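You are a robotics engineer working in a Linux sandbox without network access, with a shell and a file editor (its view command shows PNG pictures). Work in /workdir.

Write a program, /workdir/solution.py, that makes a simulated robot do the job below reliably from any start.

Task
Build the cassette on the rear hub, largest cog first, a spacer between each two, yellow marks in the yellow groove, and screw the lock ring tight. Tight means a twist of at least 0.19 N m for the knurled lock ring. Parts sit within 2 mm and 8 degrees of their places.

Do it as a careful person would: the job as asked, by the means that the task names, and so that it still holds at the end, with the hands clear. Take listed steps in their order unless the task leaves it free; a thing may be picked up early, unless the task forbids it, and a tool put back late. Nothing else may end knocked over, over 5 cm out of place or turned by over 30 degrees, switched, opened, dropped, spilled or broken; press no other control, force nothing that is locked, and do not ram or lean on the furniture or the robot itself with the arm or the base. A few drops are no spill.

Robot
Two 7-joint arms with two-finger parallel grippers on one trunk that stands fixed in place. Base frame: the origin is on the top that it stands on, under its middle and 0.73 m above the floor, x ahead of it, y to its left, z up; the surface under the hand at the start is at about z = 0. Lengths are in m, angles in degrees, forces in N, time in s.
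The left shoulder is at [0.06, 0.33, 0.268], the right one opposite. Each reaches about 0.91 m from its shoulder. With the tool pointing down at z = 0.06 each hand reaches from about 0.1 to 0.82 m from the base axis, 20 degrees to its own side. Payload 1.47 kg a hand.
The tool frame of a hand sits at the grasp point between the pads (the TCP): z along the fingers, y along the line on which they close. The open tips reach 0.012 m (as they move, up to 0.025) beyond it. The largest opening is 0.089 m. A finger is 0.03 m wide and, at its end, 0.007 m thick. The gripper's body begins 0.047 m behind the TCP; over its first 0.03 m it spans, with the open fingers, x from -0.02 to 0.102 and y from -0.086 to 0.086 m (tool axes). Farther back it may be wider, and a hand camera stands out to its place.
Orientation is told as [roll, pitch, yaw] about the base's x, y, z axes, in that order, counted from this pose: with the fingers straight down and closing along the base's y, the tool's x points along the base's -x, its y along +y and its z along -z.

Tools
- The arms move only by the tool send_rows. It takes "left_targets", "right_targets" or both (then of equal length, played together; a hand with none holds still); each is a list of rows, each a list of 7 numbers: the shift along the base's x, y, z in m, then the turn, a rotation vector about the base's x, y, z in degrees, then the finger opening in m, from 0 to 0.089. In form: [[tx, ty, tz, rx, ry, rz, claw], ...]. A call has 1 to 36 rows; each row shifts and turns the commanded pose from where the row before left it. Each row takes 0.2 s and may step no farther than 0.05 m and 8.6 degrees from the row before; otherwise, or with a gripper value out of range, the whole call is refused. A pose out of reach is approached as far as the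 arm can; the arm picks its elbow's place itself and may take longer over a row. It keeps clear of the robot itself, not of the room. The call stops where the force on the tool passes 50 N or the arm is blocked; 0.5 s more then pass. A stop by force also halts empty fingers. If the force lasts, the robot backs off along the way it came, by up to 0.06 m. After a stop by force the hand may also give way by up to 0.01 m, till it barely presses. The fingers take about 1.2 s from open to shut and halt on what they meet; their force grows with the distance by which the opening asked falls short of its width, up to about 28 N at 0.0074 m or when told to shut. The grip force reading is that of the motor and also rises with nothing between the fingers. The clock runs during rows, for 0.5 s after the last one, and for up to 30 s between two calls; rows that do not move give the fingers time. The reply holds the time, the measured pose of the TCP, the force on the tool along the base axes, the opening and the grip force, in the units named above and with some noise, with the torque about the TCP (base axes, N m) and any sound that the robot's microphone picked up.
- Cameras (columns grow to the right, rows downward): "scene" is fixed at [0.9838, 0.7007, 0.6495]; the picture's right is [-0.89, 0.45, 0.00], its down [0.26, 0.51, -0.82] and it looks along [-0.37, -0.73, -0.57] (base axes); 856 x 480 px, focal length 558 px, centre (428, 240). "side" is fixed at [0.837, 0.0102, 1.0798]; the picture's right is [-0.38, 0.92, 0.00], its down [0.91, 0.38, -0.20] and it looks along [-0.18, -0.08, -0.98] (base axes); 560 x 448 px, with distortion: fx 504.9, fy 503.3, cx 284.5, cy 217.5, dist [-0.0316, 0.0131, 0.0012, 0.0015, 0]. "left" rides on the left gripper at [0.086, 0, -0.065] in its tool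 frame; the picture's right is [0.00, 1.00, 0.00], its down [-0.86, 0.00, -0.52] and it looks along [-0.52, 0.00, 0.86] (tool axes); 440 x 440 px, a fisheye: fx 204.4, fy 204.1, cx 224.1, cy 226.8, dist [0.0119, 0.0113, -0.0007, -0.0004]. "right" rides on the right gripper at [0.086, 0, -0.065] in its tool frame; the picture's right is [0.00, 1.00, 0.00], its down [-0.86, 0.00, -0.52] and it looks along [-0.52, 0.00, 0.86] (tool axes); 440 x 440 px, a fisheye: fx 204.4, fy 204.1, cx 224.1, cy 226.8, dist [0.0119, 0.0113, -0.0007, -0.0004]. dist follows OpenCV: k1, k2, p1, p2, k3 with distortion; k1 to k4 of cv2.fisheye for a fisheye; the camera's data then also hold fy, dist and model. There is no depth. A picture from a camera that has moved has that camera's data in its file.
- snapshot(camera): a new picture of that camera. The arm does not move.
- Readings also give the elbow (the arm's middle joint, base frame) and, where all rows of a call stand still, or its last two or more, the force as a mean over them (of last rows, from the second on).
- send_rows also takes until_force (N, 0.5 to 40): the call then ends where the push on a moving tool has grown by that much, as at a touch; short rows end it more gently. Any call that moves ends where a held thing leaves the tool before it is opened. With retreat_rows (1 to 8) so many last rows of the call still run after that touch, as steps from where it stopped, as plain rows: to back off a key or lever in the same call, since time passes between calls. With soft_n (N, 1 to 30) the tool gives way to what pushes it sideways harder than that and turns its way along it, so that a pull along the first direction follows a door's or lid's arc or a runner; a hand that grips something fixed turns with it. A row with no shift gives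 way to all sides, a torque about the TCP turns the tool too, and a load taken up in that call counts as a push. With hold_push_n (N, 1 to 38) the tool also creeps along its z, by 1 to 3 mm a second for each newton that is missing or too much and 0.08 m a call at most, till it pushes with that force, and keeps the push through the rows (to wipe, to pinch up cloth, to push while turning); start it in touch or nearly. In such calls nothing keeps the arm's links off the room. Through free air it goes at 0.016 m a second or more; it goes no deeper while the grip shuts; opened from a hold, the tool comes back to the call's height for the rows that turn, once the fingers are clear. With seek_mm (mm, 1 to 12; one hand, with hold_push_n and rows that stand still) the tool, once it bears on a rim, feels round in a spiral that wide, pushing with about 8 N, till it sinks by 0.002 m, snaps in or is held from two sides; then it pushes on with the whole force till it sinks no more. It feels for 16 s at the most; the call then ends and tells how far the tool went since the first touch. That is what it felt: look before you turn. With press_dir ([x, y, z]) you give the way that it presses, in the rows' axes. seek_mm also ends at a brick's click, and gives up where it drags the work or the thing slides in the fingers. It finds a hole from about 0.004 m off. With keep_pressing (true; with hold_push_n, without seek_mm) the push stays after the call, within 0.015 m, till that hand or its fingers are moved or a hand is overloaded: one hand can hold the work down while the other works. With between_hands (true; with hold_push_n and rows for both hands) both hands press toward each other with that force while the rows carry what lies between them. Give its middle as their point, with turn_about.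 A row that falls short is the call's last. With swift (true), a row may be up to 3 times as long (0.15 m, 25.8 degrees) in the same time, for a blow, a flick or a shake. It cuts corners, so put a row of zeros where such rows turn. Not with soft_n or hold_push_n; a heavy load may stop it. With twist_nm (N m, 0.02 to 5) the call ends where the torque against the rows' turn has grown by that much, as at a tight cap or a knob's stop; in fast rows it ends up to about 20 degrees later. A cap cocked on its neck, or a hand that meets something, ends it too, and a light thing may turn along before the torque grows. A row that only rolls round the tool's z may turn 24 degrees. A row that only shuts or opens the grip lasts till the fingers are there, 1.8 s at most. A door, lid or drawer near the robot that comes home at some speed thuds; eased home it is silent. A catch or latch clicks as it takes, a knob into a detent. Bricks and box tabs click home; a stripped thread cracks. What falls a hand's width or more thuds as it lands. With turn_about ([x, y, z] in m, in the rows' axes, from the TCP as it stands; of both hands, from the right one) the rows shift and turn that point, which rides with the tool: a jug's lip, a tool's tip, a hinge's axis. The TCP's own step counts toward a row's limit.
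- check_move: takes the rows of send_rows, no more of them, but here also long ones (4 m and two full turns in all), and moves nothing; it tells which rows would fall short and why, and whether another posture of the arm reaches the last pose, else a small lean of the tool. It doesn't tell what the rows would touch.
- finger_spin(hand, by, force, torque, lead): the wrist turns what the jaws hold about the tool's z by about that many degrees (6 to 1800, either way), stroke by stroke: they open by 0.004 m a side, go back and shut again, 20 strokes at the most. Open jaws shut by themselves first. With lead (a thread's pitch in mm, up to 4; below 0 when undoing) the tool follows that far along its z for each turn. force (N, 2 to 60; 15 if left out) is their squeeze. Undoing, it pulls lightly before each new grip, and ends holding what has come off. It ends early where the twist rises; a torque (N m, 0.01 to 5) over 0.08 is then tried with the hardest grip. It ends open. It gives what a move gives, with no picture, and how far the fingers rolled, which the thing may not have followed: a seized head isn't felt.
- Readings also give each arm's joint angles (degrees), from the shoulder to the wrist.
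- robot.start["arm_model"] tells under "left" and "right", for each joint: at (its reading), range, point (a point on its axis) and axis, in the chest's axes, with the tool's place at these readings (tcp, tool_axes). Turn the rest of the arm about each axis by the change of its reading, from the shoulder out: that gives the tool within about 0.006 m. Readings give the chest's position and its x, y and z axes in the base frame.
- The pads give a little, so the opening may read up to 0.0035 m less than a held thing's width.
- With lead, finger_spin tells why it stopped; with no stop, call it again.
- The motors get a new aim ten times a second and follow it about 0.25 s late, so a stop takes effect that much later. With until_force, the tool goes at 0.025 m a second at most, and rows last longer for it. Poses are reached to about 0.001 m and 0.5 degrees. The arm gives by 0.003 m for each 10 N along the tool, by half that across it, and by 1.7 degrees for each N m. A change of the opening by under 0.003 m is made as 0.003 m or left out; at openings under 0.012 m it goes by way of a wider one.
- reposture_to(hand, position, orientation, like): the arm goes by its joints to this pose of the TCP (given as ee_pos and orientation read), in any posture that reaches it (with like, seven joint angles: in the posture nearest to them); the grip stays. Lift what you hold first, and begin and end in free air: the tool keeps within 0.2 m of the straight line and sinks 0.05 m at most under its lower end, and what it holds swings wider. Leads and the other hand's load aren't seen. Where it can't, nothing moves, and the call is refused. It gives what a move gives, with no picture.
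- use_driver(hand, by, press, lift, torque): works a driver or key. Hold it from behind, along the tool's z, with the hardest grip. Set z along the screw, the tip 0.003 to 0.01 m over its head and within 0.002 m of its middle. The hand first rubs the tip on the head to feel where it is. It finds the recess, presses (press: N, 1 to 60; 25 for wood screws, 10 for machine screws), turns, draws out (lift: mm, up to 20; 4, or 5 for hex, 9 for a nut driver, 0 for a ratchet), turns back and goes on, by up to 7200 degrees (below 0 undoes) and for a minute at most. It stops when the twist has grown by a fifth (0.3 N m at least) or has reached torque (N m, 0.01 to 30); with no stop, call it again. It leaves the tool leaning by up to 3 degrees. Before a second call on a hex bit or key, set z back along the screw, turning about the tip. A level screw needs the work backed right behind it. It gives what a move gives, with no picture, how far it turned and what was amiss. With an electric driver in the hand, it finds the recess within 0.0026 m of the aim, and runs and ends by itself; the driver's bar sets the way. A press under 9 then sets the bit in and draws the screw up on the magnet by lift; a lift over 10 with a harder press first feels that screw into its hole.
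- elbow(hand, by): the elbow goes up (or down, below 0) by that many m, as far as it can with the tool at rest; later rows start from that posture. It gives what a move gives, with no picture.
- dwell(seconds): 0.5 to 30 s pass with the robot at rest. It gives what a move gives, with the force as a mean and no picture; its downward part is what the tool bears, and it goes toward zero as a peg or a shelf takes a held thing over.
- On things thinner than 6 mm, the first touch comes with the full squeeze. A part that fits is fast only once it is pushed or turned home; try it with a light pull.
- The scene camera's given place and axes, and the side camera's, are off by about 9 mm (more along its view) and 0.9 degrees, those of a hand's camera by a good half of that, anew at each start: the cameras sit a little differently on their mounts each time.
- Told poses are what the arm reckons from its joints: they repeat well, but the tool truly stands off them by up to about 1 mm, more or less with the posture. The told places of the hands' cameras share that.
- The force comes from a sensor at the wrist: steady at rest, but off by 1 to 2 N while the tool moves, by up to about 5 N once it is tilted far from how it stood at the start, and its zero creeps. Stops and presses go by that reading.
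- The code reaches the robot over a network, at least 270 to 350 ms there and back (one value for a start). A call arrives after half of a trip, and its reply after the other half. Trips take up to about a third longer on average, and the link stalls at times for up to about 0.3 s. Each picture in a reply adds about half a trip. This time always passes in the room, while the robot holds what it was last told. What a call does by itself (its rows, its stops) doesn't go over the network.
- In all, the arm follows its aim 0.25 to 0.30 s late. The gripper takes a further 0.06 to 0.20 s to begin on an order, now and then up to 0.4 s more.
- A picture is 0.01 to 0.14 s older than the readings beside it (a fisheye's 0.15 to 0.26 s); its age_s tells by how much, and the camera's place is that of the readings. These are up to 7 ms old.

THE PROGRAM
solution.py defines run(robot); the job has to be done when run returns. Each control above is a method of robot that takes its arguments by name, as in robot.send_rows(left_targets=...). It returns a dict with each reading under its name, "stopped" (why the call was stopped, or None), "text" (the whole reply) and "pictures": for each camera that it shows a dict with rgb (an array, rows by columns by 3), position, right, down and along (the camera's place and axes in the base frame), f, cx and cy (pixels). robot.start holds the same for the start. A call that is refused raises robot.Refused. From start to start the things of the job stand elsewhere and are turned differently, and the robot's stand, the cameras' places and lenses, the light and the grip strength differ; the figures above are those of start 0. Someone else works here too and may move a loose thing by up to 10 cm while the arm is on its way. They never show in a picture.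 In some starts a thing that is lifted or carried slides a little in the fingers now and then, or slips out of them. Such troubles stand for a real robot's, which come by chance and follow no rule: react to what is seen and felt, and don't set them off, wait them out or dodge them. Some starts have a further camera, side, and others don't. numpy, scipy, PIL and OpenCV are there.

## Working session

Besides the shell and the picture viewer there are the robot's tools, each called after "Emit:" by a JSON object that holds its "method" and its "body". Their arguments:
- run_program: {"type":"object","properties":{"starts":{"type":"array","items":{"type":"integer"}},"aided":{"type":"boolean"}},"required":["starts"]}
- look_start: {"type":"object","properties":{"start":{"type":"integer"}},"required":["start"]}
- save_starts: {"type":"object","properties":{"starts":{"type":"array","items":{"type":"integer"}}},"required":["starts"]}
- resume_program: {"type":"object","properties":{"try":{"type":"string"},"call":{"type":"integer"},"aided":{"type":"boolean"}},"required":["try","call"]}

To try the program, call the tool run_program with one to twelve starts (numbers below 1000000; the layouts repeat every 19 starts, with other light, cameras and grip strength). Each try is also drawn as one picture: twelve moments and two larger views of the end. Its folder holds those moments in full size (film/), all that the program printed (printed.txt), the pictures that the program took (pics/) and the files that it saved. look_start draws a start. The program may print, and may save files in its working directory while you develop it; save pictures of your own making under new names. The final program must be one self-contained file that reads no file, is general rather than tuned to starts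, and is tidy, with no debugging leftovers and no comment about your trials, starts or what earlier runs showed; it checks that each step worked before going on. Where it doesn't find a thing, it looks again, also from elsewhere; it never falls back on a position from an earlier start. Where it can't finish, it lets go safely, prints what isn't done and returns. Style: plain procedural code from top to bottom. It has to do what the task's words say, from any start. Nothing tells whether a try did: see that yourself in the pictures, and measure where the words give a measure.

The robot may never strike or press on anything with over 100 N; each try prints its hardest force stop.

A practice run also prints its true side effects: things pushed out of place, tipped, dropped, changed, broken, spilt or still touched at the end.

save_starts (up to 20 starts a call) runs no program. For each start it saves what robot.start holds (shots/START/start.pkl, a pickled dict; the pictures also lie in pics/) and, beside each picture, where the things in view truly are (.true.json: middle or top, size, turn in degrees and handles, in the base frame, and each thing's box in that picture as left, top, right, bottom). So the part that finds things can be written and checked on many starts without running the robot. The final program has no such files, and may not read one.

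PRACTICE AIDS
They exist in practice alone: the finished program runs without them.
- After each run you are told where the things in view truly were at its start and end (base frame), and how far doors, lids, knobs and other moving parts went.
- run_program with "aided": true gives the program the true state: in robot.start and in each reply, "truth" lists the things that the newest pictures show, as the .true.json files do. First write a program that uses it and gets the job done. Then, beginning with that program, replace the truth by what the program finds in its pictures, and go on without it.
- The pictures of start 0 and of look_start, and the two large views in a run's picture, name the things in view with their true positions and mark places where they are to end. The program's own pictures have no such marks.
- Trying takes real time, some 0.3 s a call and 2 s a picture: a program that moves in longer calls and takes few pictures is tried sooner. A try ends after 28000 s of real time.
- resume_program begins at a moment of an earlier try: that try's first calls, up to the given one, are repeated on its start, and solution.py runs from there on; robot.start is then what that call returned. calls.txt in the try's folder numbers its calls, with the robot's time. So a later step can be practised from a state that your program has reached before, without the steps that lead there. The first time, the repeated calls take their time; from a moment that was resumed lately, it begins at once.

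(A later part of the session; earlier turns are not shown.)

```bash
cd /workdir && cat src/v1.py
```

```text
from v0 import *
from numpy.lib.stride_tricks import sliding_window_view
from scipy.optimize import linear_sum_assignment
TOOTH = np.array([[0, 1.6], [0.07, 1.4], [0.2, -1.0], [0.3, -2.65], [0.4, -3.65], [0.5, -3.9]])


def tip_radius(teeth):
    return 0.00635 / np.sin(np.pi / teeth) + 0.002


def cog_shape(teeth):
    tip = tip_radius(teeth)
    angle = np.arange(0, 360, 0.25)
    rays = np.c_[np.cos(np.radians(angle)), np.sin(np.radians(angle))]
    rim = tip - 0.002 + 0.001 * np.interp(np.abs(wrap(angle * teeth / 360, 1)), *TOOTH.T)
    bore = np.where((np.abs(wrap(angle, 40)) < 7.5) | (np.abs(wrap(angle)) < 11.5), 0.0166, 0.0178)
    parts = [outline(rays * rim[:, None], 0.001, ANY, 0.002, 0.0012), outline((rays * bore[:, None])[::-1], 0.001, ANY, 0.002, 0.0008),
             outline(box(0.0165, min(0.027, tip - 0.0063), 0.0026), 0.001, YELLOW, 0, 0.0006)]
    hole = min(0.0059, (tip - 0.0322) / 2)
    if hole > 0.002:
        parts += [outline(circle(hole, heading(20 + 40 * k)[:2] * (tip - 0.0088 - hole))[::-1], 0.001, ANY, 0.002, 0.0015) for k in range(9)]
    return np.vstack(parts)


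def rectify(view, origin, axes, half, grain):
    ticks = np.arange(-half, half + 1) * grain
    pixels = project(view, origin + ticks[None, :, None] * axes[:, 0] + ticks[:, None, None] * axes[:, 1])
    return sample(view, pixels), in_picture(view, pixels)


def edge_field(image, seen, kind):
    dx, dy = (cv2.Sobel(image, cv2.CV_32F, *order, scale=1 / 8) * seen[..., None] for order in ((1, 0), (0, 1)))
    if kind == ANY:
        field = np.dstack([(dx * dx - dy * dy).sum(axis=2), 2 * (dx * dy).sum(axis=2)]) / ((dx * dx + dy * dy).sum(axis=2, keepdims=True) + 12)
    else:
        field = -np.dstack([dx @ TINTS[kind], dy @ TINTS[kind]])
        field /= np.sqrt((field ** 2).sum(axis=2, keepdims=True) + 60)
    return cv2.GaussianBlur(field, (0, 0), 0.7)


def search(views, shape, origin, axes, reach, angles=(0,), grain=0.0007, count=1):
    size, span = int(np.linalg.norm(shape[:, :2], axis=1).max() / grain) + 2, int(reach / grain)
    kinds = np.unique(shape[:, 7]).astype(int)
    patches = [rectify(view, origin + shape[:, 2].mean() * axes[:, 2], axes, size + span, grain) for view in views]
    field = np.mean([np.dstack([edge_field(*patch, kind) for kind in kinds]) for patch in patches], axis=0)
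    windows = sliding_window_view(np.ascontiguousarray(field.transpose(2, 0, 1)), (2 * span + 1,) * 2, axis=(1, 2))
    layer = 2 * np.searchsorted(kinds, shape[:, 7])
    best, best_angle = np.full(windows.shape[3:], -1.0), np.zeros(windows.shape[3:])
    for angle in angles:
        spin = np.exp(1j * np.radians(angle))
        place, normal = shape[:, :2] @ [1, 1j] * spin / grain + size * (1 + 1j), shape[:, 3:5] @ [1, 1j] * spin
        normal = np.where(shape[:, 7] == ANY, normal ** 2, 2 * normal).astype(np.complex64)
        row, column = np.rint(place.imag).astype(int), np.rint(place.real).astype(int)
        scores = np.tensordot(normal.real, windows[layer, row, column], 1) + np.tensordot(normal.imag, windows[layer + 1, row, column], 1)
        scores /= np.abs(normal).sum()
        best_angle[scores > best] = angle
        best = np.maximum(best, scores)
    found = []
    for _ in range(count):
        _, score, _, place = cv2.minMaxLoc(best)
        found.append((score, origin + axes[:, :2] @ (np.array(place) - span) * grain, axes @ turn(best_angle[place[::-1]] * UP)))
        cv2.circle(best, place, size, -1, -1)
    return found


def refine(views, shape, origin, axes, spread, reaches=(2.5, 1.5, 1.5), hidden=None):
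    def scene(x):
        return [(view, shape, origin + axes @ x[:3], axes @ turn(x[3:])) for view in views]
    x, quality = fit(scene, np.zeros(6), spread, reaches, hidden)
    refine.last = (scene, x)
    return (quality, *scene(x)[0][2:])


PLATE = outline(box(-0.065, 0.065, 0.065), 0.010, BLUE, 0, 0.005)
FLANGE = outline(circle(0.028), 0.0857, ANY, 0.002, 0.002)
STUB = outline(circle(0.00605), 0.1353, BRIGHT, 0, 0.001)
GROOVE = outline(box(0.0088, 0.015, 0.00275), 0.1278, YELLOW, 0, 0.001)
HUB = np.vstack([PLATE, FLANGE, STUB, GROOVE])
LEVEL = np.eye(3)


def hub_hides(centre):
    def hidden(eye, points):
        offset = points[:, :2] - centre[:2]
        near_side = ((eye - points)[:, :2] * offset).sum(axis=1) > 0.02 * np.linalg.norm(offset, axis=1)
        z = points[:, 2]
        return np.where(z > 0.132, near_side, behind_cylinder(eye, points, centre, 0.0075, 0.12, 0.136)
                        | (z < 0.1) & behind_cylinder(eye, points, centre, 0.021, 0.07, 0.13)
                        | (z < 0.05) & behind_cylinder(eye, points, centre, 0.031, 0.01, 0.09))
    return hidden


def azimuth(direction):
    return float(np.degrees(np.arctan2(direction[1], direction[0])))


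def fit_mount(views, centre):
    _, centre, axes = search(views[:1], PLATE, centre, LEVEL, 0.04, range(0, 90, 3), 0.002)[0]
    groove = max((azimuth(axes[:, 0]) + quarter for quarter in (0, 90, 180, 270)),
                 key=lambda a: search(views[:1], np.vstack([STUB, GROOVE]), centre, turn(a * UP), 0.015)[0][0])

    def scene(x):
        return [(mounted(view, x), HUB, np.r_[x[6:8], 0], turn(x[8] * UP)) for view in views]
    x, quality = fit(scene, np.r_[np.zeros(6), centre[:2], groove], [0.005, 0.005, 0.01, 0.6, 0.6, 0.6, 0.01, 0.01, 3],
                     (20, 14, 8, 4, 2, 1.5, 1.5), hub_hides(centre))
    refine.last = (scene, x)
    return quality, x[:6], np.r_[x[6:8], 0], float(wrap(x[8]))


SPACER = np.vstack([outline(circle(0.0208), 0.0015, DARK, 0.003, 0.0015), outline(circle(0.0178)[::-1], 0.0015, DARK, 0.003, 0.0015)])
RING = np.vstack([outline(circle(0.02), 0.004, RED, 0.008, 0.0015), outline(circle(0.0058)[::-1], 0.004, RED, 0, 0.0008)])
SLOTS = 0.052 * np.arange(-2, 3)
RACK = np.vstack([outline(box(x - 0.0055, x + 0.0055, 0.038), 0.02, YELLOW, 0.012, 0.003) for x in SLOTS])
UPRIGHT = (28, 24, 21, 18, 16)
FLAT = (14, 13, 12)
COGS = {teeth: cog_shape(teeth) for teeth in UPRIGHT + FLAT}
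```

```bash
cd /workdir && cat src/m.py
```

```text
from v1 import *
rig = {}
SIDE = {"left": 1, "right": -1}
TOOL_DOWN = np.diag([-1.0, 1.0, -1.0])
POSTURE = [-20, 8, 15, 100, 0, 73, 0]
CAMERA_OUT = 0.086
HUB_TOP = 0.128
SHOULDER = 0.092
OPENINGS = [0, 0.02, 0.04, 0.05, 0.06, 0.07, 0.089]
FINGER_REACH = [0.0247, 0.0253, 0.0243, 0.0232, 0.0213, 0.0188, 0.0125]


def note(*words):
    pass


def frame(x, z):
    return np.column_stack([x, np.cross(z, x), z])


def downward(camera_side):
    return frame(heading(camera_side), -UP)


def finger_reach(opening):
    return float(np.interp(opening, OPENINGS, FINGER_REACH))


def read(hand, name):
    return np.array(rig["reading"][f"{hand}_{name}"])


def pose(hand):
    return read(hand, "ee_pos"), Rotation.from_euler("xyz", read(hand, "orientation"), degrees=True).as_matrix() @ TOOL_DOWN


def send(hand, steps, **options):
    for first in range(0, len(steps), 36):
        rows = [[*map(float, step), rig["opening"][hand]] for step in steps[first:first + 36]]
        rig["reading"] = rig["robot"].send_rows(**{hand + "_targets": rows}, **options)
        if rig["reading"]["stopped"]:
            break
    return rig["reading"]["stopped"]


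def swing_and_twist(axes):
    hinge = np.cross(-UP, axes[:, 2])
    sine = np.linalg.norm(hinge)
    swing = hinge / max(sine, 1e-9) * np.degrees(np.arctan2(sine, -axes[2, 2]))
    return np.r_[swing, azimuth(turn(-swing) @ axes[:, 0])]


def path(hand, position, axes, stride):
    here, now = pose(hand)
    start, end = swing_and_twist(now), swing_and_twist(axes)
    wrist = read(hand, "joint angles")[6]
    end[3] = start[3] + SIDE[hand] * (wrap(wrist + SIDE[hand] * (end[3] - start[3])) - wrist)
    angle = np.linalg.norm(end[:3] - start[:3]) + abs(end[3] - start[3])
    count = int(max(1, np.ceil(np.linalg.norm(position - here) / stride), np.ceil(angle / 8.4)))
    turns = [turn(v[:3]) @ downward(v[3]) for v in np.linspace(start, end, count + 1)]
    return [np.r_[(position - here) / count, Rotation.from_matrix(b @ a.T).as_rotvec(degrees=True)] for a, b in zip(turns, turns[1:])]


def go(hand, position, axes, stride=0.045):
    stopped = send(hand, path(hand, position, axes, stride))
    if stopped:
        raise RuntimeError(f"the {hand} arm stopped: {stopped}")
    miss = np.linalg.norm(pose(hand)[0] - position)
    if miss > 0.002:
        note("go miss", hand, miss, position)
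    if miss > 0.01:
        raise RuntimeError(f"the {hand} arm does not reach {position.round(2)}")


def feel(hand, position, axes, force, stride=0.0012):
    return send(hand, path(hand, position, axes, stride), until_force=force)


def grip(hand, opening):
    rig["opening"][hand] = float(opening)
    send(hand, [np.zeros(6)])
    return float(read(hand, "gripper_width"))


def look(hand):
    view = make_view(rig["robot"].snapshot(camera=hand)["pictures"][hand])
    return mounted(view, rig["mount"][hand])


def at_height(position, z):
    return np.r_[position[:2], z]


def rise(hand, z):
    position, axes = pose(hand)
    if position[2] < z - 0.005:
        go(hand, at_height(position, z), axes)


def settle(hand, position):
    rig["reading"] = rig["robot"].reposture_to(hand=hand, position=list(position), orientation=[0, 0, 180], like=POSTURE)


def park(hand):
    position = np.array([0.56, 0.40 * SIDE[hand], 0.28])
    rise(hand, 0.24)
    go(hand, position, downward(0))
    if np.abs(read(hand, "joint angles") - POSTURE).max() > 25:
        settle(hand, position)


def take_station(hand):
    position, axes = pose(hand)
    go(hand, at_height(position + [0.03, 0, 0], max(position[2], 0.37)), axes)
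    settle(hand, [0.58, 0.25 * SIDE[hand], 0.28])


def calibrate(hand, survey):
    score, centre, _ = search([survey], PLATE, np.array([0.55, 0.05, 0]), LEVEL, 0.3, range(0, 90, 6), 0.003)[0]
    views = []
    for offset, side in (([-0.07, 0, 0.24], 0), ([0, 0, 0.18], 0), ([0, 0, 0.18], 90), ([0, 0, 0.18], -90)):
        go(hand, centre + offset, downward(side))
        views.append(look(hand))
    quality, rig["mount"][hand], rig["hub"][hand], rig["groove"][hand] = fit_mount(views + [survey], centre)
    note("cal", hand, score, quality, rig["mount"][hand] * [1e3, 1e3, 1e3, 1, 1, 1], rig["hub"][hand] * 1e3, rig["groove"][hand])


def survey_rack(survey):
    score, centre, axes = search([survey], RACK, np.array([0.55, -0.25, 0]), LEVEL, 0.2, range(-60, 60, 4), 0.0025)[0]
    views = []
    for along in (0.11, 0, -0.11):
        position = centre + along * axes[:, 0] - 0.04 * axes[:, 1] + 0.18 * UP
        go("right", np.clip(position, [0.42, -1, 0], [0.72, 1, 1]), downward(azimuth(axes[:, 1])))
        views.append(look("right"))
    _, centre, axes = search(views[1:2], RACK, centre, axes, 0.025, range(-6, 7, 2), 0.0015)[0]

    def behind_cogs(eye, points):
        along = (points - centre) @ axes[:, 0]
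        eye_along = (eye - centre) @ axes[:, 0] - along + wrap(along, 0.052)
        return (wrap(along, 0.052) * eye_along < 0) & (np.abs(eye_along) > 0.012)
    _, centre, axes = refine(views, RACK, centre, axes, [0.003, 0.003, 0.0001, 0.01, 0.01, 2], (4, 3, 2, 1.5), behind_cogs)
    face = frame(axes[:, 1], axes[:, 0])
    slots = [centre + 0.052 * k * axes[:, 0] for k in range(-3, 4)]
    oblique = [[view for view in views if abs((view["position"] - slot) @ axes[:, 0]) > 0.06] for slot in slots]
    found = [[search(seen, COGS[teeth], at_height(slot, tip_radius(teeth) + 0.0075), face, 0.005, range(0, 360, 2), 0.001)[0]
              for teeth in UPRIGHT] for slot, seen in zip(slots, oblique)]
    scores = np.array([[score for score, _, _ in row] for row in found])
    for slot, size in zip(*linear_sum_assignment(-scores)):
        quality, origin, axes = refine(oblique[slot], COGS[UPRIGHT[size]], *found[slot][size][1:], [0.002, 0.002, 0.002, 0.5, 1, 3])
        note("rack", UPRIGHT[size], scores[slot, size], quality, origin * 1e3, azimuth(axes[:, 2]))
        rig["places"][UPRIGHT[size]] = origin, axes


def edge_grip(teeth, angle, camera_side):
    depth = max(0.0215, tip_radius(teeth) - 0.022)
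    return heading(angle) * (depth + finger_reach(0)), frame(heading(angle + 90 * camera_side), -heading(angle))


def placed(grasp, origin, axes):
    return origin + axes @ grasp[0], axes @ grasp[1]


def held(hand, origin, axes):
    position, tool = pose(hand)
    return axes.T @ (position - origin), axes.T @ tool


def carried(hand, grasp):
    position, tool = pose(hand)
    axes = tool @ grasp[1].T
    return position - axes @ grasp[0], axes


def plan_handover(axes):
    top = azimuth(axes.T @ UP)
    wanted = wrap(95 - rig["groove"]["left"] - top)
    sense = 1 if wanted > 0 else -1
    lean = np.clip(105 - abs(wanted), 0, 20)
    apart = np.clip(abs(wanted) + lean, 102, 115)
    return sense, top - sense * lean, top + sense * (apart - lean)


def fit_upright_cog(teeth, seat):
    origin, axes = rig["places"][teeth]
    sense, right_angle, left_angle = plan_handover(axes)
    side = rig["groove"]["left"] + left_angle
    note("plan", teeth, sense, right_angle, left_angle, side)
    meeting = {hand: at_height(hub, 0.22) for hand, hub in rig["hub"].items()}
    left_axes = frame(-UP, -heading(side))
    away = -0.08 * np.sign(origin[0] - 0.54) * np.sign(axes[0, 2]) * axes[:, 2]
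    rig["opening"]["right"] = 0.022
    go("right", at_height(origin + away, 0.2) - 0.04 * heading(90), downward(90))
    view = look("right")
    score, seen, seen_axes = search([view], COGS[teeth], origin, axes, 0.01, range(-20, 21, 2), 0.001)[0]
    note("rack again", score, (seen - origin) * 1e3)
    rise("left", 0.24)
    go("left", meeting["left"] + 0.14 * heading(side), left_axes)
    grip("left", 0.026)

    position, tool = placed(edge_grip(teeth, right_angle, -sense), origin, axes)
    above = position - 0.04 * tool[:, 2]
    go("right", at_height(above, 0.21), tool)
    grip("right", 0.022)
    go("right", above, tool)
    if feel("right", position, tool, 6, 0.004):
        raise RuntimeError("the fingers met something at the rack")
    width = grip("right", 0)
    note("picked", width, read("right", "force"))
    grasp = held("right", origin, axes)
    go("right", position + 0.03 * UP, tool, 0.008)
    go("right", at_height(position, 0.29), tool)

    shown = downward(side - 90)
    go("right", meeting["right"] + shown @ grasp[1].T @ grasp[0], shown)
    view = look("left")
    origin, axes = carried("right", grasp)
    shift = rig["hub"]["left"] - rig["hub"]["right"]
    score, seen, seen_axes = search([view], COGS[teeth], origin + shift, axes, 0.012, range(-24, 25, 2), 0.001)[0]
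    quality, seen, seen_axes = refine([view], COGS[teeth], seen, seen_axes, [0.002, 0.002, 0.001, 0.5, 0.5, 3])
    note("shown", score, quality, axes.T @ (seen - shift - origin) * 1e3, Rotation.from_matrix(axes.T @ seen_axes).as_rotvec(degrees=True))
    slid = axes.T @ (seen - shift - origin) * [1, 1, 0]
    grasp = held("right", origin + axes @ slid, axes @ turn(azimuth(axes.T @ seen_axes[:, 0]) * UP))

    left_grasp = edge_grip(teeth, left_angle, sense)
    axes = left_axes @ left_grasp[1].T
    go("right", *placed(grasp, meeting["right"], axes))
    origin, axes = carried("right", grasp)
    position, tool = placed(left_grasp, origin + shift, axes)
    go("left", position - 0.035 * tool[:, 2], tool)
    if feel("left", position, tool, 5, 0.004):
        raise RuntimeError("the fingers met something at the hand-over")
    width = grip("left", 0)
    note("taken", width, read("left", "force"), read("right", "force"))
    grasp = held("left", origin + shift, axes)
    grip("right", 0.03)
    position, tool = pose("right")
    go("right", position - 0.06 * tool[:, 2], tool, 0.02)
    station = at_height(rig["hub"]["right"] - CAMERA_OUT * heading(side), 0.165)
    go("right", at_height(station - 0.05 * heading(side), 0.33), downward(side))

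    axes = turn(rig["groove"]["left"] * UP)
    go("left", *placed(grasp, meeting["left"], axes))
    go("left", *placed(grasp, at_height(rig["hub"]["left"], 0.142), axes))
    go("right", station, downward(side))
    insert_upright(teeth, seat, grasp)


def see_hub(hand, view):
    _, centre, _ = search([view], np.vstack([STUB, GROOVE]), rig["hub"][hand], turn(rig["groove"][hand] * UP), 0.003, grain=0.0005)[0]
    quality, centre, axes = refine([view], np.vstack([STUB, GROOVE]), centre, turn(rig["groove"][hand] * UP), [0.001, 0.001, 1e-5, 0.001, 0.001, 0.01])
    note("hub", hand, quality, (centre - rig["hub"][hand]) * 1e3)
    return centre


def see_cog_over_hub(teeth, grasp):
    view = look("right")
    shift = rig["hub"]["left"] - rig["hub"]["right"]
    origin, axes = carried("left", grasp)
    score, seen, seen_axes = search([view], COGS[teeth], origin - shift, axes, 0.01, np.arange(-15, 15.1, 1.5))[0]
    quality, seen, seen_axes = refine([view], COGS[teeth], seen, seen_axes, [0.002, 0.002, 0.002, 0.5, 0.5, 3])
    note("over", score, quality, (seen + shift - origin) * 1e3, Rotation.from_matrix(seen_axes @ axes.T).as_rotvec(degrees=True))
    hub = see_hub("right", view)
    origin = at_height(rig["hub"]["left"] + seen - hub, origin[2])
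    spin = azimuth(seen_axes[:, 0]) - rig["groove"]["right"] + rig["groove"]["left"] - azimuth(axes[:, 0])
    return held("left", origin, turn(spin * UP) @ axes)


def off_hub(hand, grasp):
    origin, axes = carried(hand, grasp)
    return np.r_[(origin - rig["hub"][hand]) * 1e3, wrap(azimuth(axes[:, 0]) - rig["groove"][hand])]


def slide_on(hand, hub, grasp, axes, thickness, release, look_again):
    def at(bottom):
        return placed(grasp, at_height(hub, bottom + thickness / 2), axes)
    for attempt in range(8):
        go(hand, *at(HUB_TOP + 0.005), 0.004)
        stopped = feel(hand, *at(max(release, HUB_TOP - 0.008)), 4)
        bottom = carried(hand, grasp)[0][2] - thickness / 2
        note("entered", attempt, off_hub(hand, grasp) - np.r_[(hub - rig["hub"][hand]) * 1e3, 0], read(hand, "force"), bool(stopped))
        if bottom < max(HUB_TOP - 0.0035, release + 0.002):
            break
        go(hand, *at(HUB_TOP + 0.008), 0.004)
        grasp = look_again(grasp)
    else:
        raise RuntimeError("the part does not go on")
    if bottom > release + 0.001:
        stopped = feel(hand, *at(release), 8, 0.003)
        note("down", release * 1e3, off_hub(hand, grasp) - np.r_[(hub - rig["hub"][hand]) * 1e3, 0], read(hand, "force"), bool(stopped))


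def insert_upright(teeth, seat, grasp):
    hub, axes = rig["hub"]["left"], turn(rig["groove"]["left"] * UP)
    grasp = see_cog_over_hub(teeth, grasp)
    slide_on("left", hub, grasp, axes, 0.002, seat + (0.009 if seat > SHOULDER else 0), lambda grasp: see_cog_over_hub(teeth, grasp))
    position, tool = pose("left")
    rig["opening"]["left"] = 0.012
    go("left", position + 0.005 * UP, tool, 0.002)
    stopped = feel("left", position + 0.005 * UP - 0.035 * tool[:, 2], tool, 10, 0.004)
    note("out", read("left", "force"), stopped)
    go("left", position + 0.03 * UP - 0.08 * tool[:, 2], tool)
    check_cog("right", teeth, seat)
    park("right")
    park("left")


def check_cog(hand, teeth, seat):
    view = look(hand)
    hub = see_hub(hand, view)
    quality, seen, axes = refine([view], COGS[teeth], at_height(hub, seat + 0.001), turn(rig["groove"][hand] * UP), [0.001, 0.001, 0.003, 2, 2, 2], (4, 3, 2, 1.5))
    note("seated", teeth, quality, (seen - at_height(hub, seat + 0.001)) * 1e3, Rotation.from_matrix(axes @ turn(-rig["groove"][hand] * UP)).as_rotvec(degrees=True))


def pick_flat(hand, origin, axes, side, width, tips):
    opening = width + 0.014
    tool = downward(side)
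    position = at_height(origin, tips + finger_reach(width))
    go(hand, position + 0.012 * UP, tool)
    if feel(hand, position, tool, 6, 0.003):
        raise RuntimeError("the fingers met something at the tray")
    got = grip(hand, 0)
    note("picked", got, read(hand, "force"))
    grasp = held(hand, origin, axes)
    go(hand, position + 0.015 * UP, tool, 0.005)
    go(hand, at_height(position, 0.19), tool)
    return grasp


def see_in_hand(hand, view, shape, grasp, angles):
    origin, axes = carried(hand, grasp)
    score, seen, seen_axes = search([view], shape, origin, axes, 0.008, angles)[0]
    quality, seen, seen_axes = refine([view], shape, seen, seen_axes, [0.002, 0.002, 0.001, 2, 2, 3 if len(angles) > 1 else 0.001])
    tool = pose(hand)[1]
    note("in hand", score, quality, tool.T @ (seen - origin) * 1e3, tool.T @ Rotation.from_matrix(seen_axes @ axes.T).as_rotvec(degrees=True))
    spin = azimuth(seen_axes[:, 0]) - azimuth(axes[:, 0])
    return held(hand, seen, turn(spin * UP) @ axes)


def bring_over_hub(hand, shape, grasp, side, angles):
    go(hand, at_height(rig["hub"][hand] - CAMERA_OUT * heading(side), 0.18), downward(side))
    view = look(hand)
    return see_hub(hand, view), see_in_hand(hand, view, shape, grasp, angles)


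def lower_on(hand, hub, shape, grasp, axes, thickness, seat, angles):
    go(hand, *placed(grasp, at_height(hub, 0.15), axes))
    slide_on(hand, hub, grasp, axes, thickness, seat - 0.001, lambda grasp: see_in_hand(hand, look(hand), shape, grasp, angles))


def let_go(hand):
    position, tool = pose(hand)
    grip(hand, float(read(hand, "gripper_width")) + 0.01)
    go(hand, at_height(position, 0.18), tool, 0.02)


def look_from_above(hand, origin, side, opening):
    rise(hand, 0.19)
    rig["opening"][hand] = opening
    go(hand, at_height(origin, 0.2), downward(side))
    go(hand, at_height(origin - 0.02 * heading(side), 0.1), downward(side))
    return look(hand)


def fit_spacer(seat):
    rise("left", 0.24)
    origin = rig["spacers"].pop(0)
    view = look_from_above("left", origin, 90, 0.056)
    score, origin, axes = search([view], SPACER, origin, LEVEL, 0.02)[0]
    quality, origin, axes = refine([view], SPACER, origin, axes, [0.002, 0.002, 0.0005, 0.1, 0.1, 0.001])
    note("spacer", score, quality, origin * 1e3)
    grasp = pick_flat("left", origin, LEVEL, 90, 0.042, 0.0195)
    hub, grasp = bring_over_hub("left", SPACER, grasp, -85, (0,))
    lower_on("left", hub, SPACER, grasp, downward(-85) @ grasp[1].T, 0.003, seat, (0,))
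    let_go("left")
    view = look("left")
    quality, seen, axes = refine([view], SPACER, at_height(hub, seat + 0.0015), LEVEL, [0.0005, 0.0005, 0.003, 2, 2, 0.001], (4, 3, 2, 1.5))
    note("spacer seated", quality, (seen - at_height(hub, seat + 0.0015)) * 1e3, Rotation.from_matrix(axes).as_rotvec(degrees=True))


def fit_flat_cog(teeth, seat):
    origin, axes = rig["places"][teeth]
    away = azimuth(origin - rig["hub"]["right"])
    view = look_from_above("right", origin, away, 2 * tip_radius(teeth) + 0.012)
    score, origin, axes = search([view], COGS[teeth], origin, LEVEL, 0.008, range(0, 360, 3))[0]
    quality, origin, axes = refine([view], COGS[teeth], origin, axes, [0.002, 0.002, 0.0005, 0.1, 0.1, 3])
    note("flat", teeth, score, quality, origin * 1e3, azimuth(axes[:, 0]))
    side = away + wrap(azimuth(axes[:, 0]) + 180 / teeth + 90 - away, 360 / teeth)
    grasp = pick_flat("right", origin, axes, side, 2 * tip_radius(teeth), 0.0195)
    axes = turn(rig["groove"]["right"] * UP)
    hub, grasp = bring_over_hub("right", COGS[teeth], grasp, azimuth(axes @ grasp[1][:, 0]), np.arange(-15, 15.1, 1.5))
    lower_on("right", hub, COGS[teeth], grasp, axes, 0.002, seat, np.arange(-15, 15.1, 1.5))
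    let_go("right")
    go("right", at_height(rig["hub"]["right"] - CAMERA_OUT * heading(90), 0.18), downward(90))
    check_cog("right", teeth, seat)
    park("right")


def fit_ring():
    origin = rig["places"]["ring"][0]
    view = look_from_above("left", origin, 90, 0.056)
    score, origin, axes = search([view], RING, origin, LEVEL, 0.12, grain=0.001)[0]
    quality, origin, axes = refine([view], RING, origin, axes, [0.002, 0.002, 0.0005, 0.1, 0.1, 0.001])
    note("ring", score, quality, origin * 1e3, (origin - rig["places"]["ring"][0]) * 1e3)
    grasp = pick_flat("left", origin, LEVEL, 90, 0.04, 0.0085)
    hub, grasp = bring_over_hub("left", RING, grasp, 0, (0,))
    axes = downward(0) @ grasp[1].T
    go("left", *placed(grasp, at_height(hub, 0.16), axes))
    go("left", *placed(grasp, at_height(hub, 0.146), axes), 0.004)
    stopped = feel("left", *placed(grasp, at_height(hub, 0.133), axes), 5)
    note("ring set", off_hub("left", grasp), read("left", "force"), bool(stopped))
    look("left")
    for attempt in range(2):
        rig["reading"] = rig["robot"].finger_spin(hand="left", by=1500, lead=1.0, torque=0.3)
        note("spin", off_hub("left", grasp), rig["reading"]["fingers rolled"], rig["reading"]["stopped"])
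        if rig["reading"]["stopped"]:
            break
    look("left")
    rig["opening"]["left"] = 0.06
    rise("left", 0.2)
    look("left")
    park("left")


def find_flat_cogs(view):
    rough = np.vstack([outline(circle(0.0172), 0.001, ANY, 0, 0.002), outline(circle(0.0145), 0.001, YELLOW, 0, 0.002)])
    spots = [origin for _, origin, _ in search([view], rough, np.array([0.55, -0.2, 0.022]), LEVEL, 0.22, grain=0.0015, count=6)]
    found = [[search([view], COGS[teeth], spot, LEVEL, 0.004, range(0, 360, 4), 0.001)[0] for teeth in FLAT] for spot in spots]
    scores = np.array([[score for score, _, _ in row] for row in found])
    note("flat scores", scores)
    for spot, size in zip(*linear_sum_assignment(-scores)):
        rig["places"][FLAT[size]] = found[spot][size][1:]


def prepare(robot):
    rig.update(robot=robot, reading=robot.start, opening=dict.fromkeys(SIDE, 0.089), mount=dict.fromkeys(SIDE, np.zeros(6)), hub={}, groove={}, places={})
    surveys = {}
    for hand in SIDE:
        take_station(hand)
        surveys[hand] = look(hand)
    park("right")
    calibrate("left", surveys["left"])
    park("left")
    calibrate("right", surveys["right"])
    surveys = {hand: mounted(view, rig["mount"][hand]) for hand, view in surveys.items()}
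    found = search([surveys["left"]], SPACER, np.array([0.55, 0.28, 0.0225]), LEVEL, 0.25, grain=0.0015, count=7)
    rig["spacers"] = [origin for _, origin, _ in found]
    rig["places"]["ring"] = search([surveys["left"]], RING, np.array([0.55, 0.28, 0.010]), LEVEL, 0.25, grain=0.0015)[0][1:]
    rise("right", 0.2)
    survey_rack(surveys["right"])
    go("right", np.array([0.5, -0.13, 0.2]), downward(0))
    find_flat_cogs(look("right"))


def run(robot):
    prepare(robot)
    for level, teeth in enumerate(UPRIGHT + FLAT):
        seat = SHOULDER + 0.005 * level
        if level:
            fit_spacer(seat - 0.003)
        if teeth in UPRIGHT:
            fit_upright_cog(teeth, seat)
        else:
            park("left")
            fit_flat_cog(teeth, seat)
    fit_ring()
```

```bash
cd /workdir && cat src/dbg.py tr.py cmd.py pv.py tv.py dev.py
```

```text
# ---- development layer
import pickle as _pk, time as _tm, traceback as _tb
np.set_printoptions(precision=2, suppress=True, linewidth=200)
_D = dict(n=0, calls=0, log=open('log.txt', 'w'))
def note(*words):
    r = rig.get('reading', {})
    line = f"[{r.get('clock', 0):.0f}s c{_D['calls']} p{_D['n']}] " + ' '.join(f'{w:.3g}' if isinstance(w, (float, np.floating)) and abs(w) < 1 else f'{w:.2f}' if isinstance(w, (float, np.floating)) else str(w) for w in words)
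    _D['log'].write(line + '\n'); _D['log'].flush()
class _Spy:
    def __init__(self, robot): self._r = robot; self.start = robot.start; self.Refused = robot.Refused; self.f = open('trace.txt', 'w'); self.g = open('calls.pkl', 'wb')
    def __getattr__(self, name):
        def call(**k):
            r = getattr(self._r, name)(**k); _D['calls'] += 1
            if name == 'snapshot':
                _D['n'] += 1
                r2 = dict(r, state={a: b for a, b in rig['reading'].items() if a != 'pictures'}, rig={a: b for a, b in rig.items() if a not in ('robot', 'reading')})
                _pk.dump(r2, open('s%03d_%s.pkl' % (_D['n'], k['camera']), 'wb'))
            elif name != 'check_move':
                h = k.get('hand') or ('left' if 'left_targets' in k else 'right')
                _pk.dump((name, k, {a: b for a, b in r.items() if a not in ('pictures', 'truth')}), self.g); self.g.flush()
                self.f.write(f"c{_D['calls']} {name} {h} n={len(k.get(h + '_targets', []))} t={r['clock']} " + ' '.join(f"{a[0:3]}={r[h + '_' + a]}" for a in ('ee_pos', 'orientation', 'force', 'torque', 'gripper_width', 'finger_force', 'joint angles', 'elbow')) + ' ' + ' | '.join(l for l in r['text'].split('\n') if l and not l.startswith(('left_', 'right_', 'chest', 'clock', 'left joints', 'right joints'))) + '\n'); self.f.flush()
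            return r
        return call
_run = run
def run(robot):
    t0 = _tm.time()
    _pk.dump({k: v for k, v in robot.start.items() if k != 'pictures'}, open('start.pkl', 'wb'))
    try:
        (globals().get('experiment') or _run)(_Spy(robot))
    except Exception:
        note(_tb.format_exc()); print(_tb.format_exc()[-600:])
    _pk.dump({a: b for a, b in rig.items() if a not in ('robot', 'reading')}, open('rig.pkl', 'wb'))
    note('real', _tm.time() - t0)
import sys,re
for l in open(sys.argv[1]+'/trace.txt'):
    c=int(l.split()[0][1:])
    if len(sys.argv)>2 and not int(sys.argv[2])<=c<=int(sys.argv[3]): continue
    l=l.replace('send_rows ','').replace(', ',',')
    l=re.sub(r' tor=\[[^\]]*\]','',l) if len(sys.argv)<5 else l
    l=re.sub(r'joi=\[([^\]]*)\]',lambda m:'J '+' '.join(str(round(float(a))) for a in m.group(1).split(',')),l)
    l=re.sub(r'elb=\[([^\]]*)\]',lambda m:'E '+' '.join('%.2f'%float(a) for a in m.group(1).split(',')),l)
    l=re.sub(r'ori=\[([^\]]*)\]',lambda m:'o '+' '.join('%.0f'%float(a) for a in m.group(1).split(',')),l)
    print(l.strip()[:260 if len(sys.argv)<5 else 900])
import pickle,sys,numpy as np
np.set_printoptions(precision=2,suppress=True,linewidth=200)
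def calls(d):
    f=open(d+'/calls.pkl','rb'); out=[]
    while True:
        try: out.append(pickle.load(f))
        except EOFError: return out
if __name__=='__main__':
  for d in sys.argv[1:]:
    cmd={}
    for name,k,r in calls(d):
        h=k.get('hand') or ('left' if 'left_targets' in k else 'right')
        p=np.array(r[h+'_ee_pos'])
        if name=='send_rows' and h in cmd and not r['stopped']:
            s=np.array(k[h+'_targets'])[:,:3].sum(0); cmd[h]=cmd[h]+s
            print(h,(s*1e3).round(),'meas-cmd',(p-cmd[h])*1e3,'meas-prevmeas-shift',(p-last[h]-s)*1e3)
        else: cmd[h]=np.array(k['position']) if name=='reposture_to' else p; print(name,r['stopped'])
        last=dict(left=np.array(r['left_ee_pos']),right=np.array(r['right_ee_pos']))
# usage: pv.py cols size spec...   spec = run_start/sNNN[:cx,cy,half]
import sys,glob,pickle,cv2,numpy as np
from dev import tile
cols,size=int(sys.argv[1]),int(sys.argv[2]); ims=[]
for spec in sys.argv[3:]:
    name,*c=spec.split(':')
    for f in sorted(glob.glob(f'runs/{name}_*.pkl')):
        im=list(pickle.load(open(f,'rb'))['pictures'].values())[0]['rgb'][:,:,::-1].copy()
        if c: x,y,h=map(int,c[0].split(',')); im=cv2.getRectSubPix(im,(2*h,2*h),(x,y))
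        im=cv2.resize(im,(size,size),interpolation=cv2.INTER_CUBIC); cv2.putText(im,f[5:-4],(3,14),0,0.45,(0,0,255),1,cv2.LINE_AA); ims.append(im)
tile(ims,cols,'v/a.png',size)
from dev import *
from v1 import *
def V(f):
    r=pickle.load(open(glob.glob(f'runs/{f}_*.pkl')[0],'rb')); h=list(r['pictures'])[0]
    return mounted(make_view(r['pictures'][h]),r['rig']['mount'][h]),r
def rect(v,o,half=0.035,g=0.00015,axes=LEVEL):
    im,_=rectify(v,np.array(o),axes,int(half/g),g); im=np.clip(im,0,255).astype(np.uint8)[::-1,:,::-1].copy(); n=im.shape[0]//2
    for r in (0.010,0.0178,0.0208,0.025,0.03):
        for a in range(0,360,10): cv2.circle(im,(int(n+r/g*np.cos(np.radians(a))),int(n+r/g*np.sin(np.radians(a)))),1,(0,0,255),-1)
    return im
if __name__=='__main__':
  ims=[]
  for f,o in (('013_start2/s059',[0.564,0.134]),('013_start2/s059',[0.572,0.213]),('013_start2/s065',[0.572,0.213]),('013_start2/s065',[0.580,0.293]),('013_start2/s053',[0.572,0.213]),('013_start2/s047',[0.572,0.213]),('013_start2/s062',[0.487,-0.181]),('013_start2/s062',[0.671,-0.184])):
    v,r=V(f); ims.append(rect(v,[*o,0.021])); print(v['position'])
  tile(ims,4,'v/a.png',400)
import sys,glob,pickle; sys.path.insert(0,'/workdir/src')
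import numpy as np,cv2
from mont import mont
from geo import load
def drawfit(M,scene,x,zoom=3,half=None,pts=True):
    edges,miss,w=M.fit.last; out=[]; k=0; ims={}
    for (view,shape,o,A),(local,found,across,wt) in zip(scene(x),edges):
        key=id(view['image'])
        if key not in ims: ims[key]=[cv2.resize(np.clip(view['image'],0,255).astype(np.uint8)[:,:,::-1],None,fx=zoom,fy=zoom,interpolation=cv2.INTER_CUBIC),[]]
        im=ims[key][0]; px=M.project(view,o+local@A.T); ims[key][1].append(px)
        for p,m,ww in zip(px,miss[k:k+len(px)],wt):
            q=tuple(int(round(a*8)) for a in (p+.5)*zoom-.5)
            cv2.circle(im,q,8,(0,255,0) if abs(m)<0.6 and ww>0.3 else (0,0,255),-1,cv2.LINE_AA,3)
        k+=len(px)
    for im,px in ims.values():
        px=np.vstack(px); c=(px.max(0)+px.min(0))/2; h=half or int((px.max(0)-px.min(0)).max()/2+8)
        out.append(cv2.getRectSubPix(im,(2*h*zoom,2*h*zoom),tuple(map(float,c*zoom))))
    return out
def tile(ims,cols,path,size=500):
    mont([cv2.resize(i,(size,size),interpolation=cv2.INTER_AREA) for i in ims],cols,path)
```

View /workdir/start0/pics/000_scene.png

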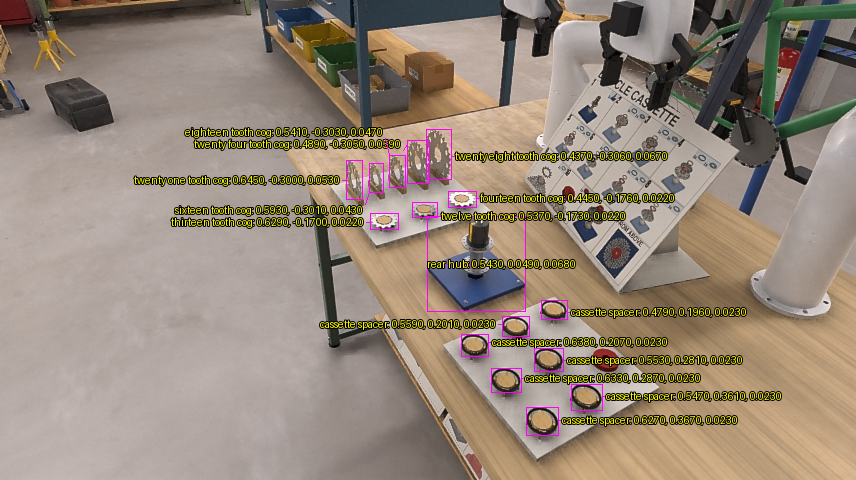

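```bash
cd /workdir && ls runs | tr '\n' ' '; ls runs/013_start2 | head -30 | tr '\n' ' '; cat runs/013_start2/log.txt | cut -c1-170
```

```text
002_start0 003_start0 004_start0 005_start0 006_start0 007_start0 008_start0 009_start0 009_start10 009_start13 009_start18 009_start4 009_start5 009_start7 009_start9 010_start0 011_start0 011_start5 012_start0 012_start7 013_start0 013_start1 013_start10 013_start11 013_start2 013_start3 013_start4 013_start5 013_start6 013_start7 013_start8 013_start9 014_start3 015_start3 016_start10 016_start24 016_start26 016_start5 016_start7 016_start9 calls.pkl calls.txt film film.png log.txt pics printed.txt rig.pkl s001_left.pkl s002_right.pkl s003_left.pkl s004_left.pkl s005_left.pkl s006_left.pkl s007_right.pkl s008_right.pkl s009_right.pkl s010_right.pkl s011_right.pkl s012_right.pkl s013_right.pkl s014_right.pkl s015_right.pkl s016_left.pkl s017_right.pkl s018_right.pkl s019_left.pkl s020_left.pkl s021_left.pkl s022_right.pkl [27s c15 p6] cal left 0.804 0.822 [ 0.16  3.84  1.15  0.44 -0.19  0.04] [572.48 -41.1    0.  ] 2.54
[32s c17 p6] go miss left 0.00212 [0.56 0.4  0.28]
[48s c25 p10] cal right 0.805 0.808 [ -8.27  -1.62 -11.68   0.02  -0.84   0.4 ] [573.64 -41.35   0.  ] 2.51
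[58s c32 p13] rack 28 0.466 0.585 [ 473.31 -310.57   65.22] -1.29
[58s c32 p13] rack 24 0.234 0.449 [ 525.58 -311.41   58.28] -1.49
[58s c32 p13] rack 18 0.263 0.476 [ 577.23 -312.77   46.8 ] -1.28
[58s c32 p13] rack 16 0.415 0.587 [ 630.71 -314.42   41.46] -1.19
[58s c32 p13] rack 21 0.481 0.611 [ 682.17 -315.37   52.57] -1.30
[63s c34 p14] flat scores [[0.38 0.52 0.4 ]
 [0.39 0.46 0.58]
 [0.54 0.43 0.36]
 [0.14 0.15 0.15]
 [0.14 0.16 0.15]
 [0.12 0.12 0.14]]
[63s c34 p14] plan 28 1 -12.54 92.46 95.00
[67s c36 p15] rack again 0.268 [-0.  0.  1.]
[83s c43 p15] picked 0.0015 [ 0.   0.  -0.3]
[90s c47 p16] shown 0.595 0.774 [ 2.67 -0.1  -0.31] [ 0.17 -0.05  0.34]
[99s c51 p16] taken 0.0019 [ 4.5  0.5 -0.1] [-2.4 -0.2 -1.2]
[114s c58 p17] over 0.393 0.723 [-0.92 -0.48 -3.49] [ 0.31 -0.23 -0.28]
[114s c58 p17] hub right 0.93 [-0.77 -0.41 -0.  ]
[118s c60 p17] entered 0 [  0.36  -0.09 120.88   0.26] [ 2.7  0.4 -0.6] False
[121s c61 p17] down 92.00 [ 0.11 -0.34 94.09 -0.24] [2.3 0.7 1. ] False
[125s c63 p17] out [ 2.4  0.3 -0.4] None
[126s c65 p18] hub right 0.966 [-0.86 -0.29 -0.  ]
[126s c65 p18] seated 28 0.657 [ 0.06 -0.29 -2.07] [-0.1  -0.27  0.27]
[148s c73 p19] spacer 0.856 0.91 [579.5  292.73  22.48]
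[153s c76 p19] picked 0.0414 [-0.1  0.2  0.2]
[161s c80 p20] hub left 1.00 [-0.14  0.98 -0.  ]
[161s c80 p20] in hand 0.696 0.858 [-0.21  1.24  0.1 ] [ 0.09 -0.18  0.  ]
[170s c83 p20] entered 0 [   0.28   -0.47  121.78 -177.24] [-0.1  0.2  0.1] False
[172s c84 p20] down 93.00 [   0.52   -0.42   96.28 -177.74] [-0.7  0.4  2.8] False
[175s c87 p21] spacer seated 0.574 [ 0.56 -0.07 -0.37] [ 0.45 -0.01  0.  ]
[175s c87 p21] plan 24 1 -20.24 92.46 95.00
[179s c89 p22] rack again 0.215 [-0.02 -0.1   3.16]
[192s c93 p22] go miss right 0.00203 [ 0.52 -0.31  0.21]
[198s c97 p22] picked 0.0015 [-0.4  0.   0.5]
[206s c101 p23] shown 0.609 0.778 [-0.12  0.95  0.21] [ 0.09 -0.14 -0.2 ]
[215s c105 p23] taken 0.0019 [ 4.5  0.3 -0.4] [-2.   0.1 -0.9]
[231s c112 p24] over 0.673 0.583 [-0.51 -1.82  0.29] [ 0.21 -0.12  0.01]
[231s c112 p24] hub right 0.949 [ 0.07 -0.41  0.  ]
[236s c114 p24] entered 0 [  0.35  -0.37 120.85   0.15] [ 3.2  2.2 -0.6] False
[237s c115 p24] down 106.00 [ -0.12   0.11 107.6   -0.26] [3.9 1.1 0.7] False
[241s c117 p24] out [ 2.7  0.5 -0.8] None
[243s c119 p25] hub right 0.98 [-0.25 -0.19  0.  ]
[243s c119 p25] seated 24 0.663 [ 0.44 -0.04  0.3 ] [-0.03 -0.3   0.54]
[257s c123 p25] go miss left 0.00229 [0.56 0.4  0.28]
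[264s c127 p26] spacer 0.834 0.925 [642.94 125.53  22.42]
[269s c130 p26] picked 0.0414 [0.  0.5 0.3]
[277s c134 p27] hub left 1.00 [-0.27  0.96 -0.  ]
[277s c134 p27] in hand 0.704 0.876 [-0.51  0.48  0.  ] [ 0.1  -0.41 -0.  ]
[284s c137 p27] entered 0 [   0.29    0.01  121.61 -177.74] [-0.1  0.2  0.1] False
[286s c138 p27] down 98.00 [   0.33   -0.39  102.71 -177.24] [-1.4  2.1  4.9] False
[289s c140 p27] go miss left 0.00302 [ 0.57 -0.04  0.18]
[289s c141 p28] spacer seated 0.556 [ 0.1  -0.34 -1.25] [0.97 0.06 0.  ]
[289s c141 p28] plan 21 1 -12.54 92.46 95.00
[293s c143 p29] rack again 0.297 [-0.02 -1.   -2.  ]
[312s c151 p29] picked 0.0015 [ 0.1 -0.6  0.4]
[319s c154 p29] go miss right 0.00211 [ 0.57 -0.04  0.27]
[319s c155 p30] shown 0.539 0.727 [-0.56  0.2  -0.17] [-0.02  0.01 -0.22]
[328s c159 p30] taken 0.0019 [ 4.6  0.2 -0.1] [-2.6 -0.2 -0.2]
[342s c166 p31] over 0.657 0.588 [ 0.06 -0.49 -0.36] [ 0.17 -0.08  0.26]
[342s c166 p31] hub right 0.957 [-0.27  0.1   0.  ]
[347s c168 p31] entered 0 [ -0.28  -0.05 120.74  -0.12] [ 2.3  0.4 -0.4] False
[349s c169 p31] down 111.00 [  0.62  -0.05 113.43  -0.12] [2.4 1.2 0.7] False
[353s c171 p31] out [2.3 0.5 0. ] None
[355s c173 p32] hub right 0.983 [-0.2   0.09  0.  ]
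[355s c173 p32] seated 21 0.725 [0.24 0.23 0.31] [ 0.26 -0.66 -0.82]
[375s c181 p33] spacer 0.835 0.95 [571.7  213.22  22.47]
[380s c184 p33] picked 0.0414 [-0.4  0.3  0.1]
[389s c188 p34] hub left 1.00 [-0.34  0.88 -0.  ]
[389s c188 p34] in hand 0.754 0.913 [-0.63  0.73  0.2 ] [-0.   -0.21 -0.  ]
[395s c191 p34] entered 0 [  -0.48    0.02  121.47 -177.74] [-0.4  0.5  0. ] False
[397s c192 p34] down 103.00 [   0.03    0.08  106.17 -177.24] [0.2 0.3 2.8] False
[400s c195 p35] spacer seated 0.528 [ 0.29 -0.13 -1.51] [-0.02 -0.23  0.  ]
[400s c195 p35] plan 18 1 -0.359 101.64 104.18
[404s c197 p36] rack again 0.239 [-0.01 -0.34 -0.94]
[423s c205 p36] picked 0.0015 [ 1.4 -0.2  0.3]
[430s c209 p37] shown 0.426 0.646 [-0.6   0.3  -0.07] [ 0.01 -0.03 -0.3 ]
[441s c213 p37] taken 0.0019 [ 4.3  1.1 -0.4] [-2.7 -0.8  0.1]
[455s c220 p38] over 0.62 0.571 [ 0.41 -0.51  0.52] [0.02 0.02 0.09]
[455s c220 p38] hub right 0.897 [ 0.19 -0.09  0.  ]
[460s c222 p38] entered 0 [ -0.07   0.18 121.28  -0.03] [ 2.9  0.8 -0.8] False
[461s c223 p38] down 116.00 [ -0.29  -0.01 117.85   0.07] [2.8 0.8 0.9] False
[465s c225 p38] out [ 2.5  0.6 -0.3] None
[466s c227 p39] hub right 0.998 [-0.03 -0.05  0.  ]
[466s c227 p39] seated 18 0.644 [0.07 0.03 0.79] [ 0.37 -0.14  0.7 ]
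[481s c231 p39] go miss left 0.00309 [0.56 0.4  0.28]
[487s c235 p40] spacer 0.848 0.923 [659.13 284.51  22.6 ]
[493s c238 p40] picked 0.0414 [-0.2  0.3  0.4]
[501s c242 p41] hub left 0.983 [-0.46  0.58 -0.  ]
[501s c242 p41] in hand 0.727 0.925 [0.05 0.55 0.13] [-0.2  -0.09  0.  ]
[507s c245 p41] entered 0 [   0.17   -0.06  121.18 -177.04] [-0.1  0.1  0.7] False
[509s c246 p41] down 108.00 [   0.34   -0.45  112.27 -177.34] [-1.4  1.6  4. ] False
[512s c249 p42] spacer seated 0.554 [ 0.55 -0.07 -0.85] [0.54 0.   0.  ]
[512s c249 p42] plan 16 1 -12.54 92.46 95.00
[515s c251 p43] rack again 0.277 [-0.06 -1.97 -4.01]
[536s c259 p43] picked 0.0015 [-3.1 -0.5  1. ]
[542s c263 p44] shown 0.492 0.726 [ 1.64 -0.25 -0.03] [ 0.01 -0.01 -0.05]
[552s c267 p44] taken 0.0015 [4.8 0.3 0.5] [-3.2  0.1  0.5]
[567s c274 p45] over 0.608 0.577 [0.47 0.18 0.32] [ 0.   -0.01 -0.01]
[567s c274 p45] hub right 0.914 [ 0.32 -0.02  0.  ]
[571s c276 p45] entered 0 [ -0.5    0.1  122.58  -0.05] [2.5 1.5 1.4] False
[575s c278 p45] out [2.1 1.1 0.1] None
[577s c280 p46] hub right 0.948 [0.01 0.13 0.  ]
[577s c280 p46] seated 16 0.655 [0.11 0.28 0.14] [ 0.17 -0.14 -0.14]
[590s c284 p46] go miss left 0.00224 [0.56 0.4  0.28]
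[596s c288 p47] spacer 0.849 0.914 [483.94 141.15  22.51]
[602s c291 p47] picked 0.0414 [0.2 0.8 1.3]
[610s c295 p48] hub left 0.983 [-0.66  0.76 -0.  ]
[610s c295 p48] in hand 0.728 0.888 [0.27 1.08 0.44] [-0.05  0.07  0.  ]
[617s c298 p48] entered 0 [   0.1    -0.17  121.47 -177.04] [ 2.2 -0.4  1.5] False
[618s c299 p48] down 113.00 [   0.04   -0.22  115.66 -177.53] [ 2.6 -2.2  2.2] False
[622s c302 p49] spacer seated 0.565 [ 0.31 -0.12 -0.98] [ 0.73 -0.32 -0.  ]
[632s c307 p50] flat 14 0.704 0.673 [ 488.85 -180.45   22.05] 33.68
[637s c310 p50] picked 0.0603 [-0.9 -0.2  0.8]
[642s c313 p50] go miss right 0.00226 [ 0.65 -0.    0.18]
[642s c314 p51] hub right 0.914 [-0.33 -0.41  0.  ]
[642s c314 p51] in hand 0.658 0.861 [ 1.19 -0.69 -0.12] [-0.29 -0.22 -0.03]
[649s c317 p51] entered 0 [  0.46  -0.13 121.18  -0.  ] [-3.6 -1.1  1.6] False
[650s c318 p51] down 116.00 [  0.37   0.06 116.96  -0.  ] [-0.8 -0.1  0.8] False
[660s c322 p52] hub right 1.00 [ 0.19 -0.04  0.  ]
[660s c322 p52] seated 14 0.774 [0.37 0.02 0.75] [-0.06 -0.01 -0.47]
[669s c327 p53] spacer 0.854 0.947 [651.04 205.08  22.47]
[675s c330 p53] picked 0.0414 [-0.4  1.3  1.1]
[678s c332 p53] go miss left 0.00224 [0.65 0.21 0.19]
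[684s c334 p54] hub left 0.983 [-0.37  0.81 -0.  ]
[684s c334 p54] in hand 0.74 0.899 [-0.45  0.45  0.04] [-0.07 -0.36  0.  ]
[691s c337 p54] entered 0 [  -0.49   -0.    121.92 -177.74] [0.3 1.2 0.7] False
[692s c338 p54] down 118.00 [  -0.49    0.1   119.92 -177.74] [0.  1.2 0.5] False
[694s c341 p55] spacer seated 0.689 [ 0.52 -0.1  -1.77] [ 0.31 -0.21  0.  ]
[699s c343 p55] go miss left 0.00201 [0.56 0.4  0.28]
[704s c346 p56] flat 13 0.585 0.521 [ 671.82 -184.64   22.06] -50.93
[710s c349 p56] picked 0.0559 [-0.9 -0.1  0.7]
[716s c353 p57] hub right 1.00 [-0.32 -0.2   0.  ]
[716s c353 p57] in hand 0.609 0.561 [ 0.02  0.42 -0.23] [ 1.45 -0.94  0.17]
[722s c356 p57] entered 0 [  0.71  -0.12 122.29  -0.11] [-2.2  0.6  0.3] False
[728s c360 p58] hub right 0.983 [ 0.04 -0.24  0.  ]
[728s c360 p58] seated 13 0.748 [ 0.13 -0.23 -0.06] [ 0.22 -0.03 -0.08]
[738s c365 p59] spacer 0.857 0.919 [563.57 133.01  22.47]
[743s c368 p59] picked 0.0414 [0.1 1.3 0.9]
[751s c372 p60] hub left 0.983 [ 0.06  1.06 -0.  ]
[751s c372 p60] in hand 0.722 0.957 [0.33 1.3  0.3 ] [-0.01 -0.17 -0.  ]
[757s c375 p60] entered 0 [   0.18   -0.59  125.28 -177.43] [0.4 1.7 1.5] False
[760s c378 p61] spacer seated 0.613 [ 0.16 -0.15 -2.23] [0.15 0.08 0.  ]
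[771s c384 p62] flat 12 0.675 0.585 [ 580.27 -182.51   22.03] 68.77
[777s c387 p62] picked 0.0525 [-0.5 -0.1  0.5]
[783s c390 p62] go miss right 0.00202 [ 0.66 -0.02  0.18]
[783s c391 p63] hub right 0.914 [-0.61  0.32  0.  ]
[783s c391 p63] in hand 0.622 0.842 [ 0.5  -0.1  -0.02] [ 0.07  0.1  -0.08]
[790s c394 p63] entered 0 [ -0.17  -0.4  128.05   0.34] [-1.  -0.2  0.4] False
[791s c395 p63] down 126.00 [  0.32   0.02 126.65  -0.06] [-1.2  0.7 -0.2] False
[801s c399 p64] hub right 0.983 [0.02 0.34 0.  ]
[801s c399 p64] seated 12 0.707 [ 0.18 -0.16  0.02] [ 0.64 -0.3   0.05]
[812s c405 p65] ring 0.929 0.812 [496.2  258.91  10.03] [ 1.7  -3.09  0.03]
[817s c408 p65] picked 0.0396 [-0.7  1.2  3.6]
[823s c412 p66] hub left 1.00 [-0.61  0.02 -0.  ]
[823s c412 p66] in hand 0.458 0.456 [-2.51  0.38 -0.61] [ 0.48 -1.29 -0.  ]
[830s c415 p66] ring set [ -0.38  -0.81 137.55 -91.94] [-0.2  1.8  0.7] True
[897s c417 p67] spin [  2.18  -1.22 134.55  47.76] 1120.00 None
[934s c418 p67] spin [  -1.54    2.82  133.66 -146.44] 187.00 the twist at the wrist rose to the torque asked for
[941s c423 p69] real 1648.35
```

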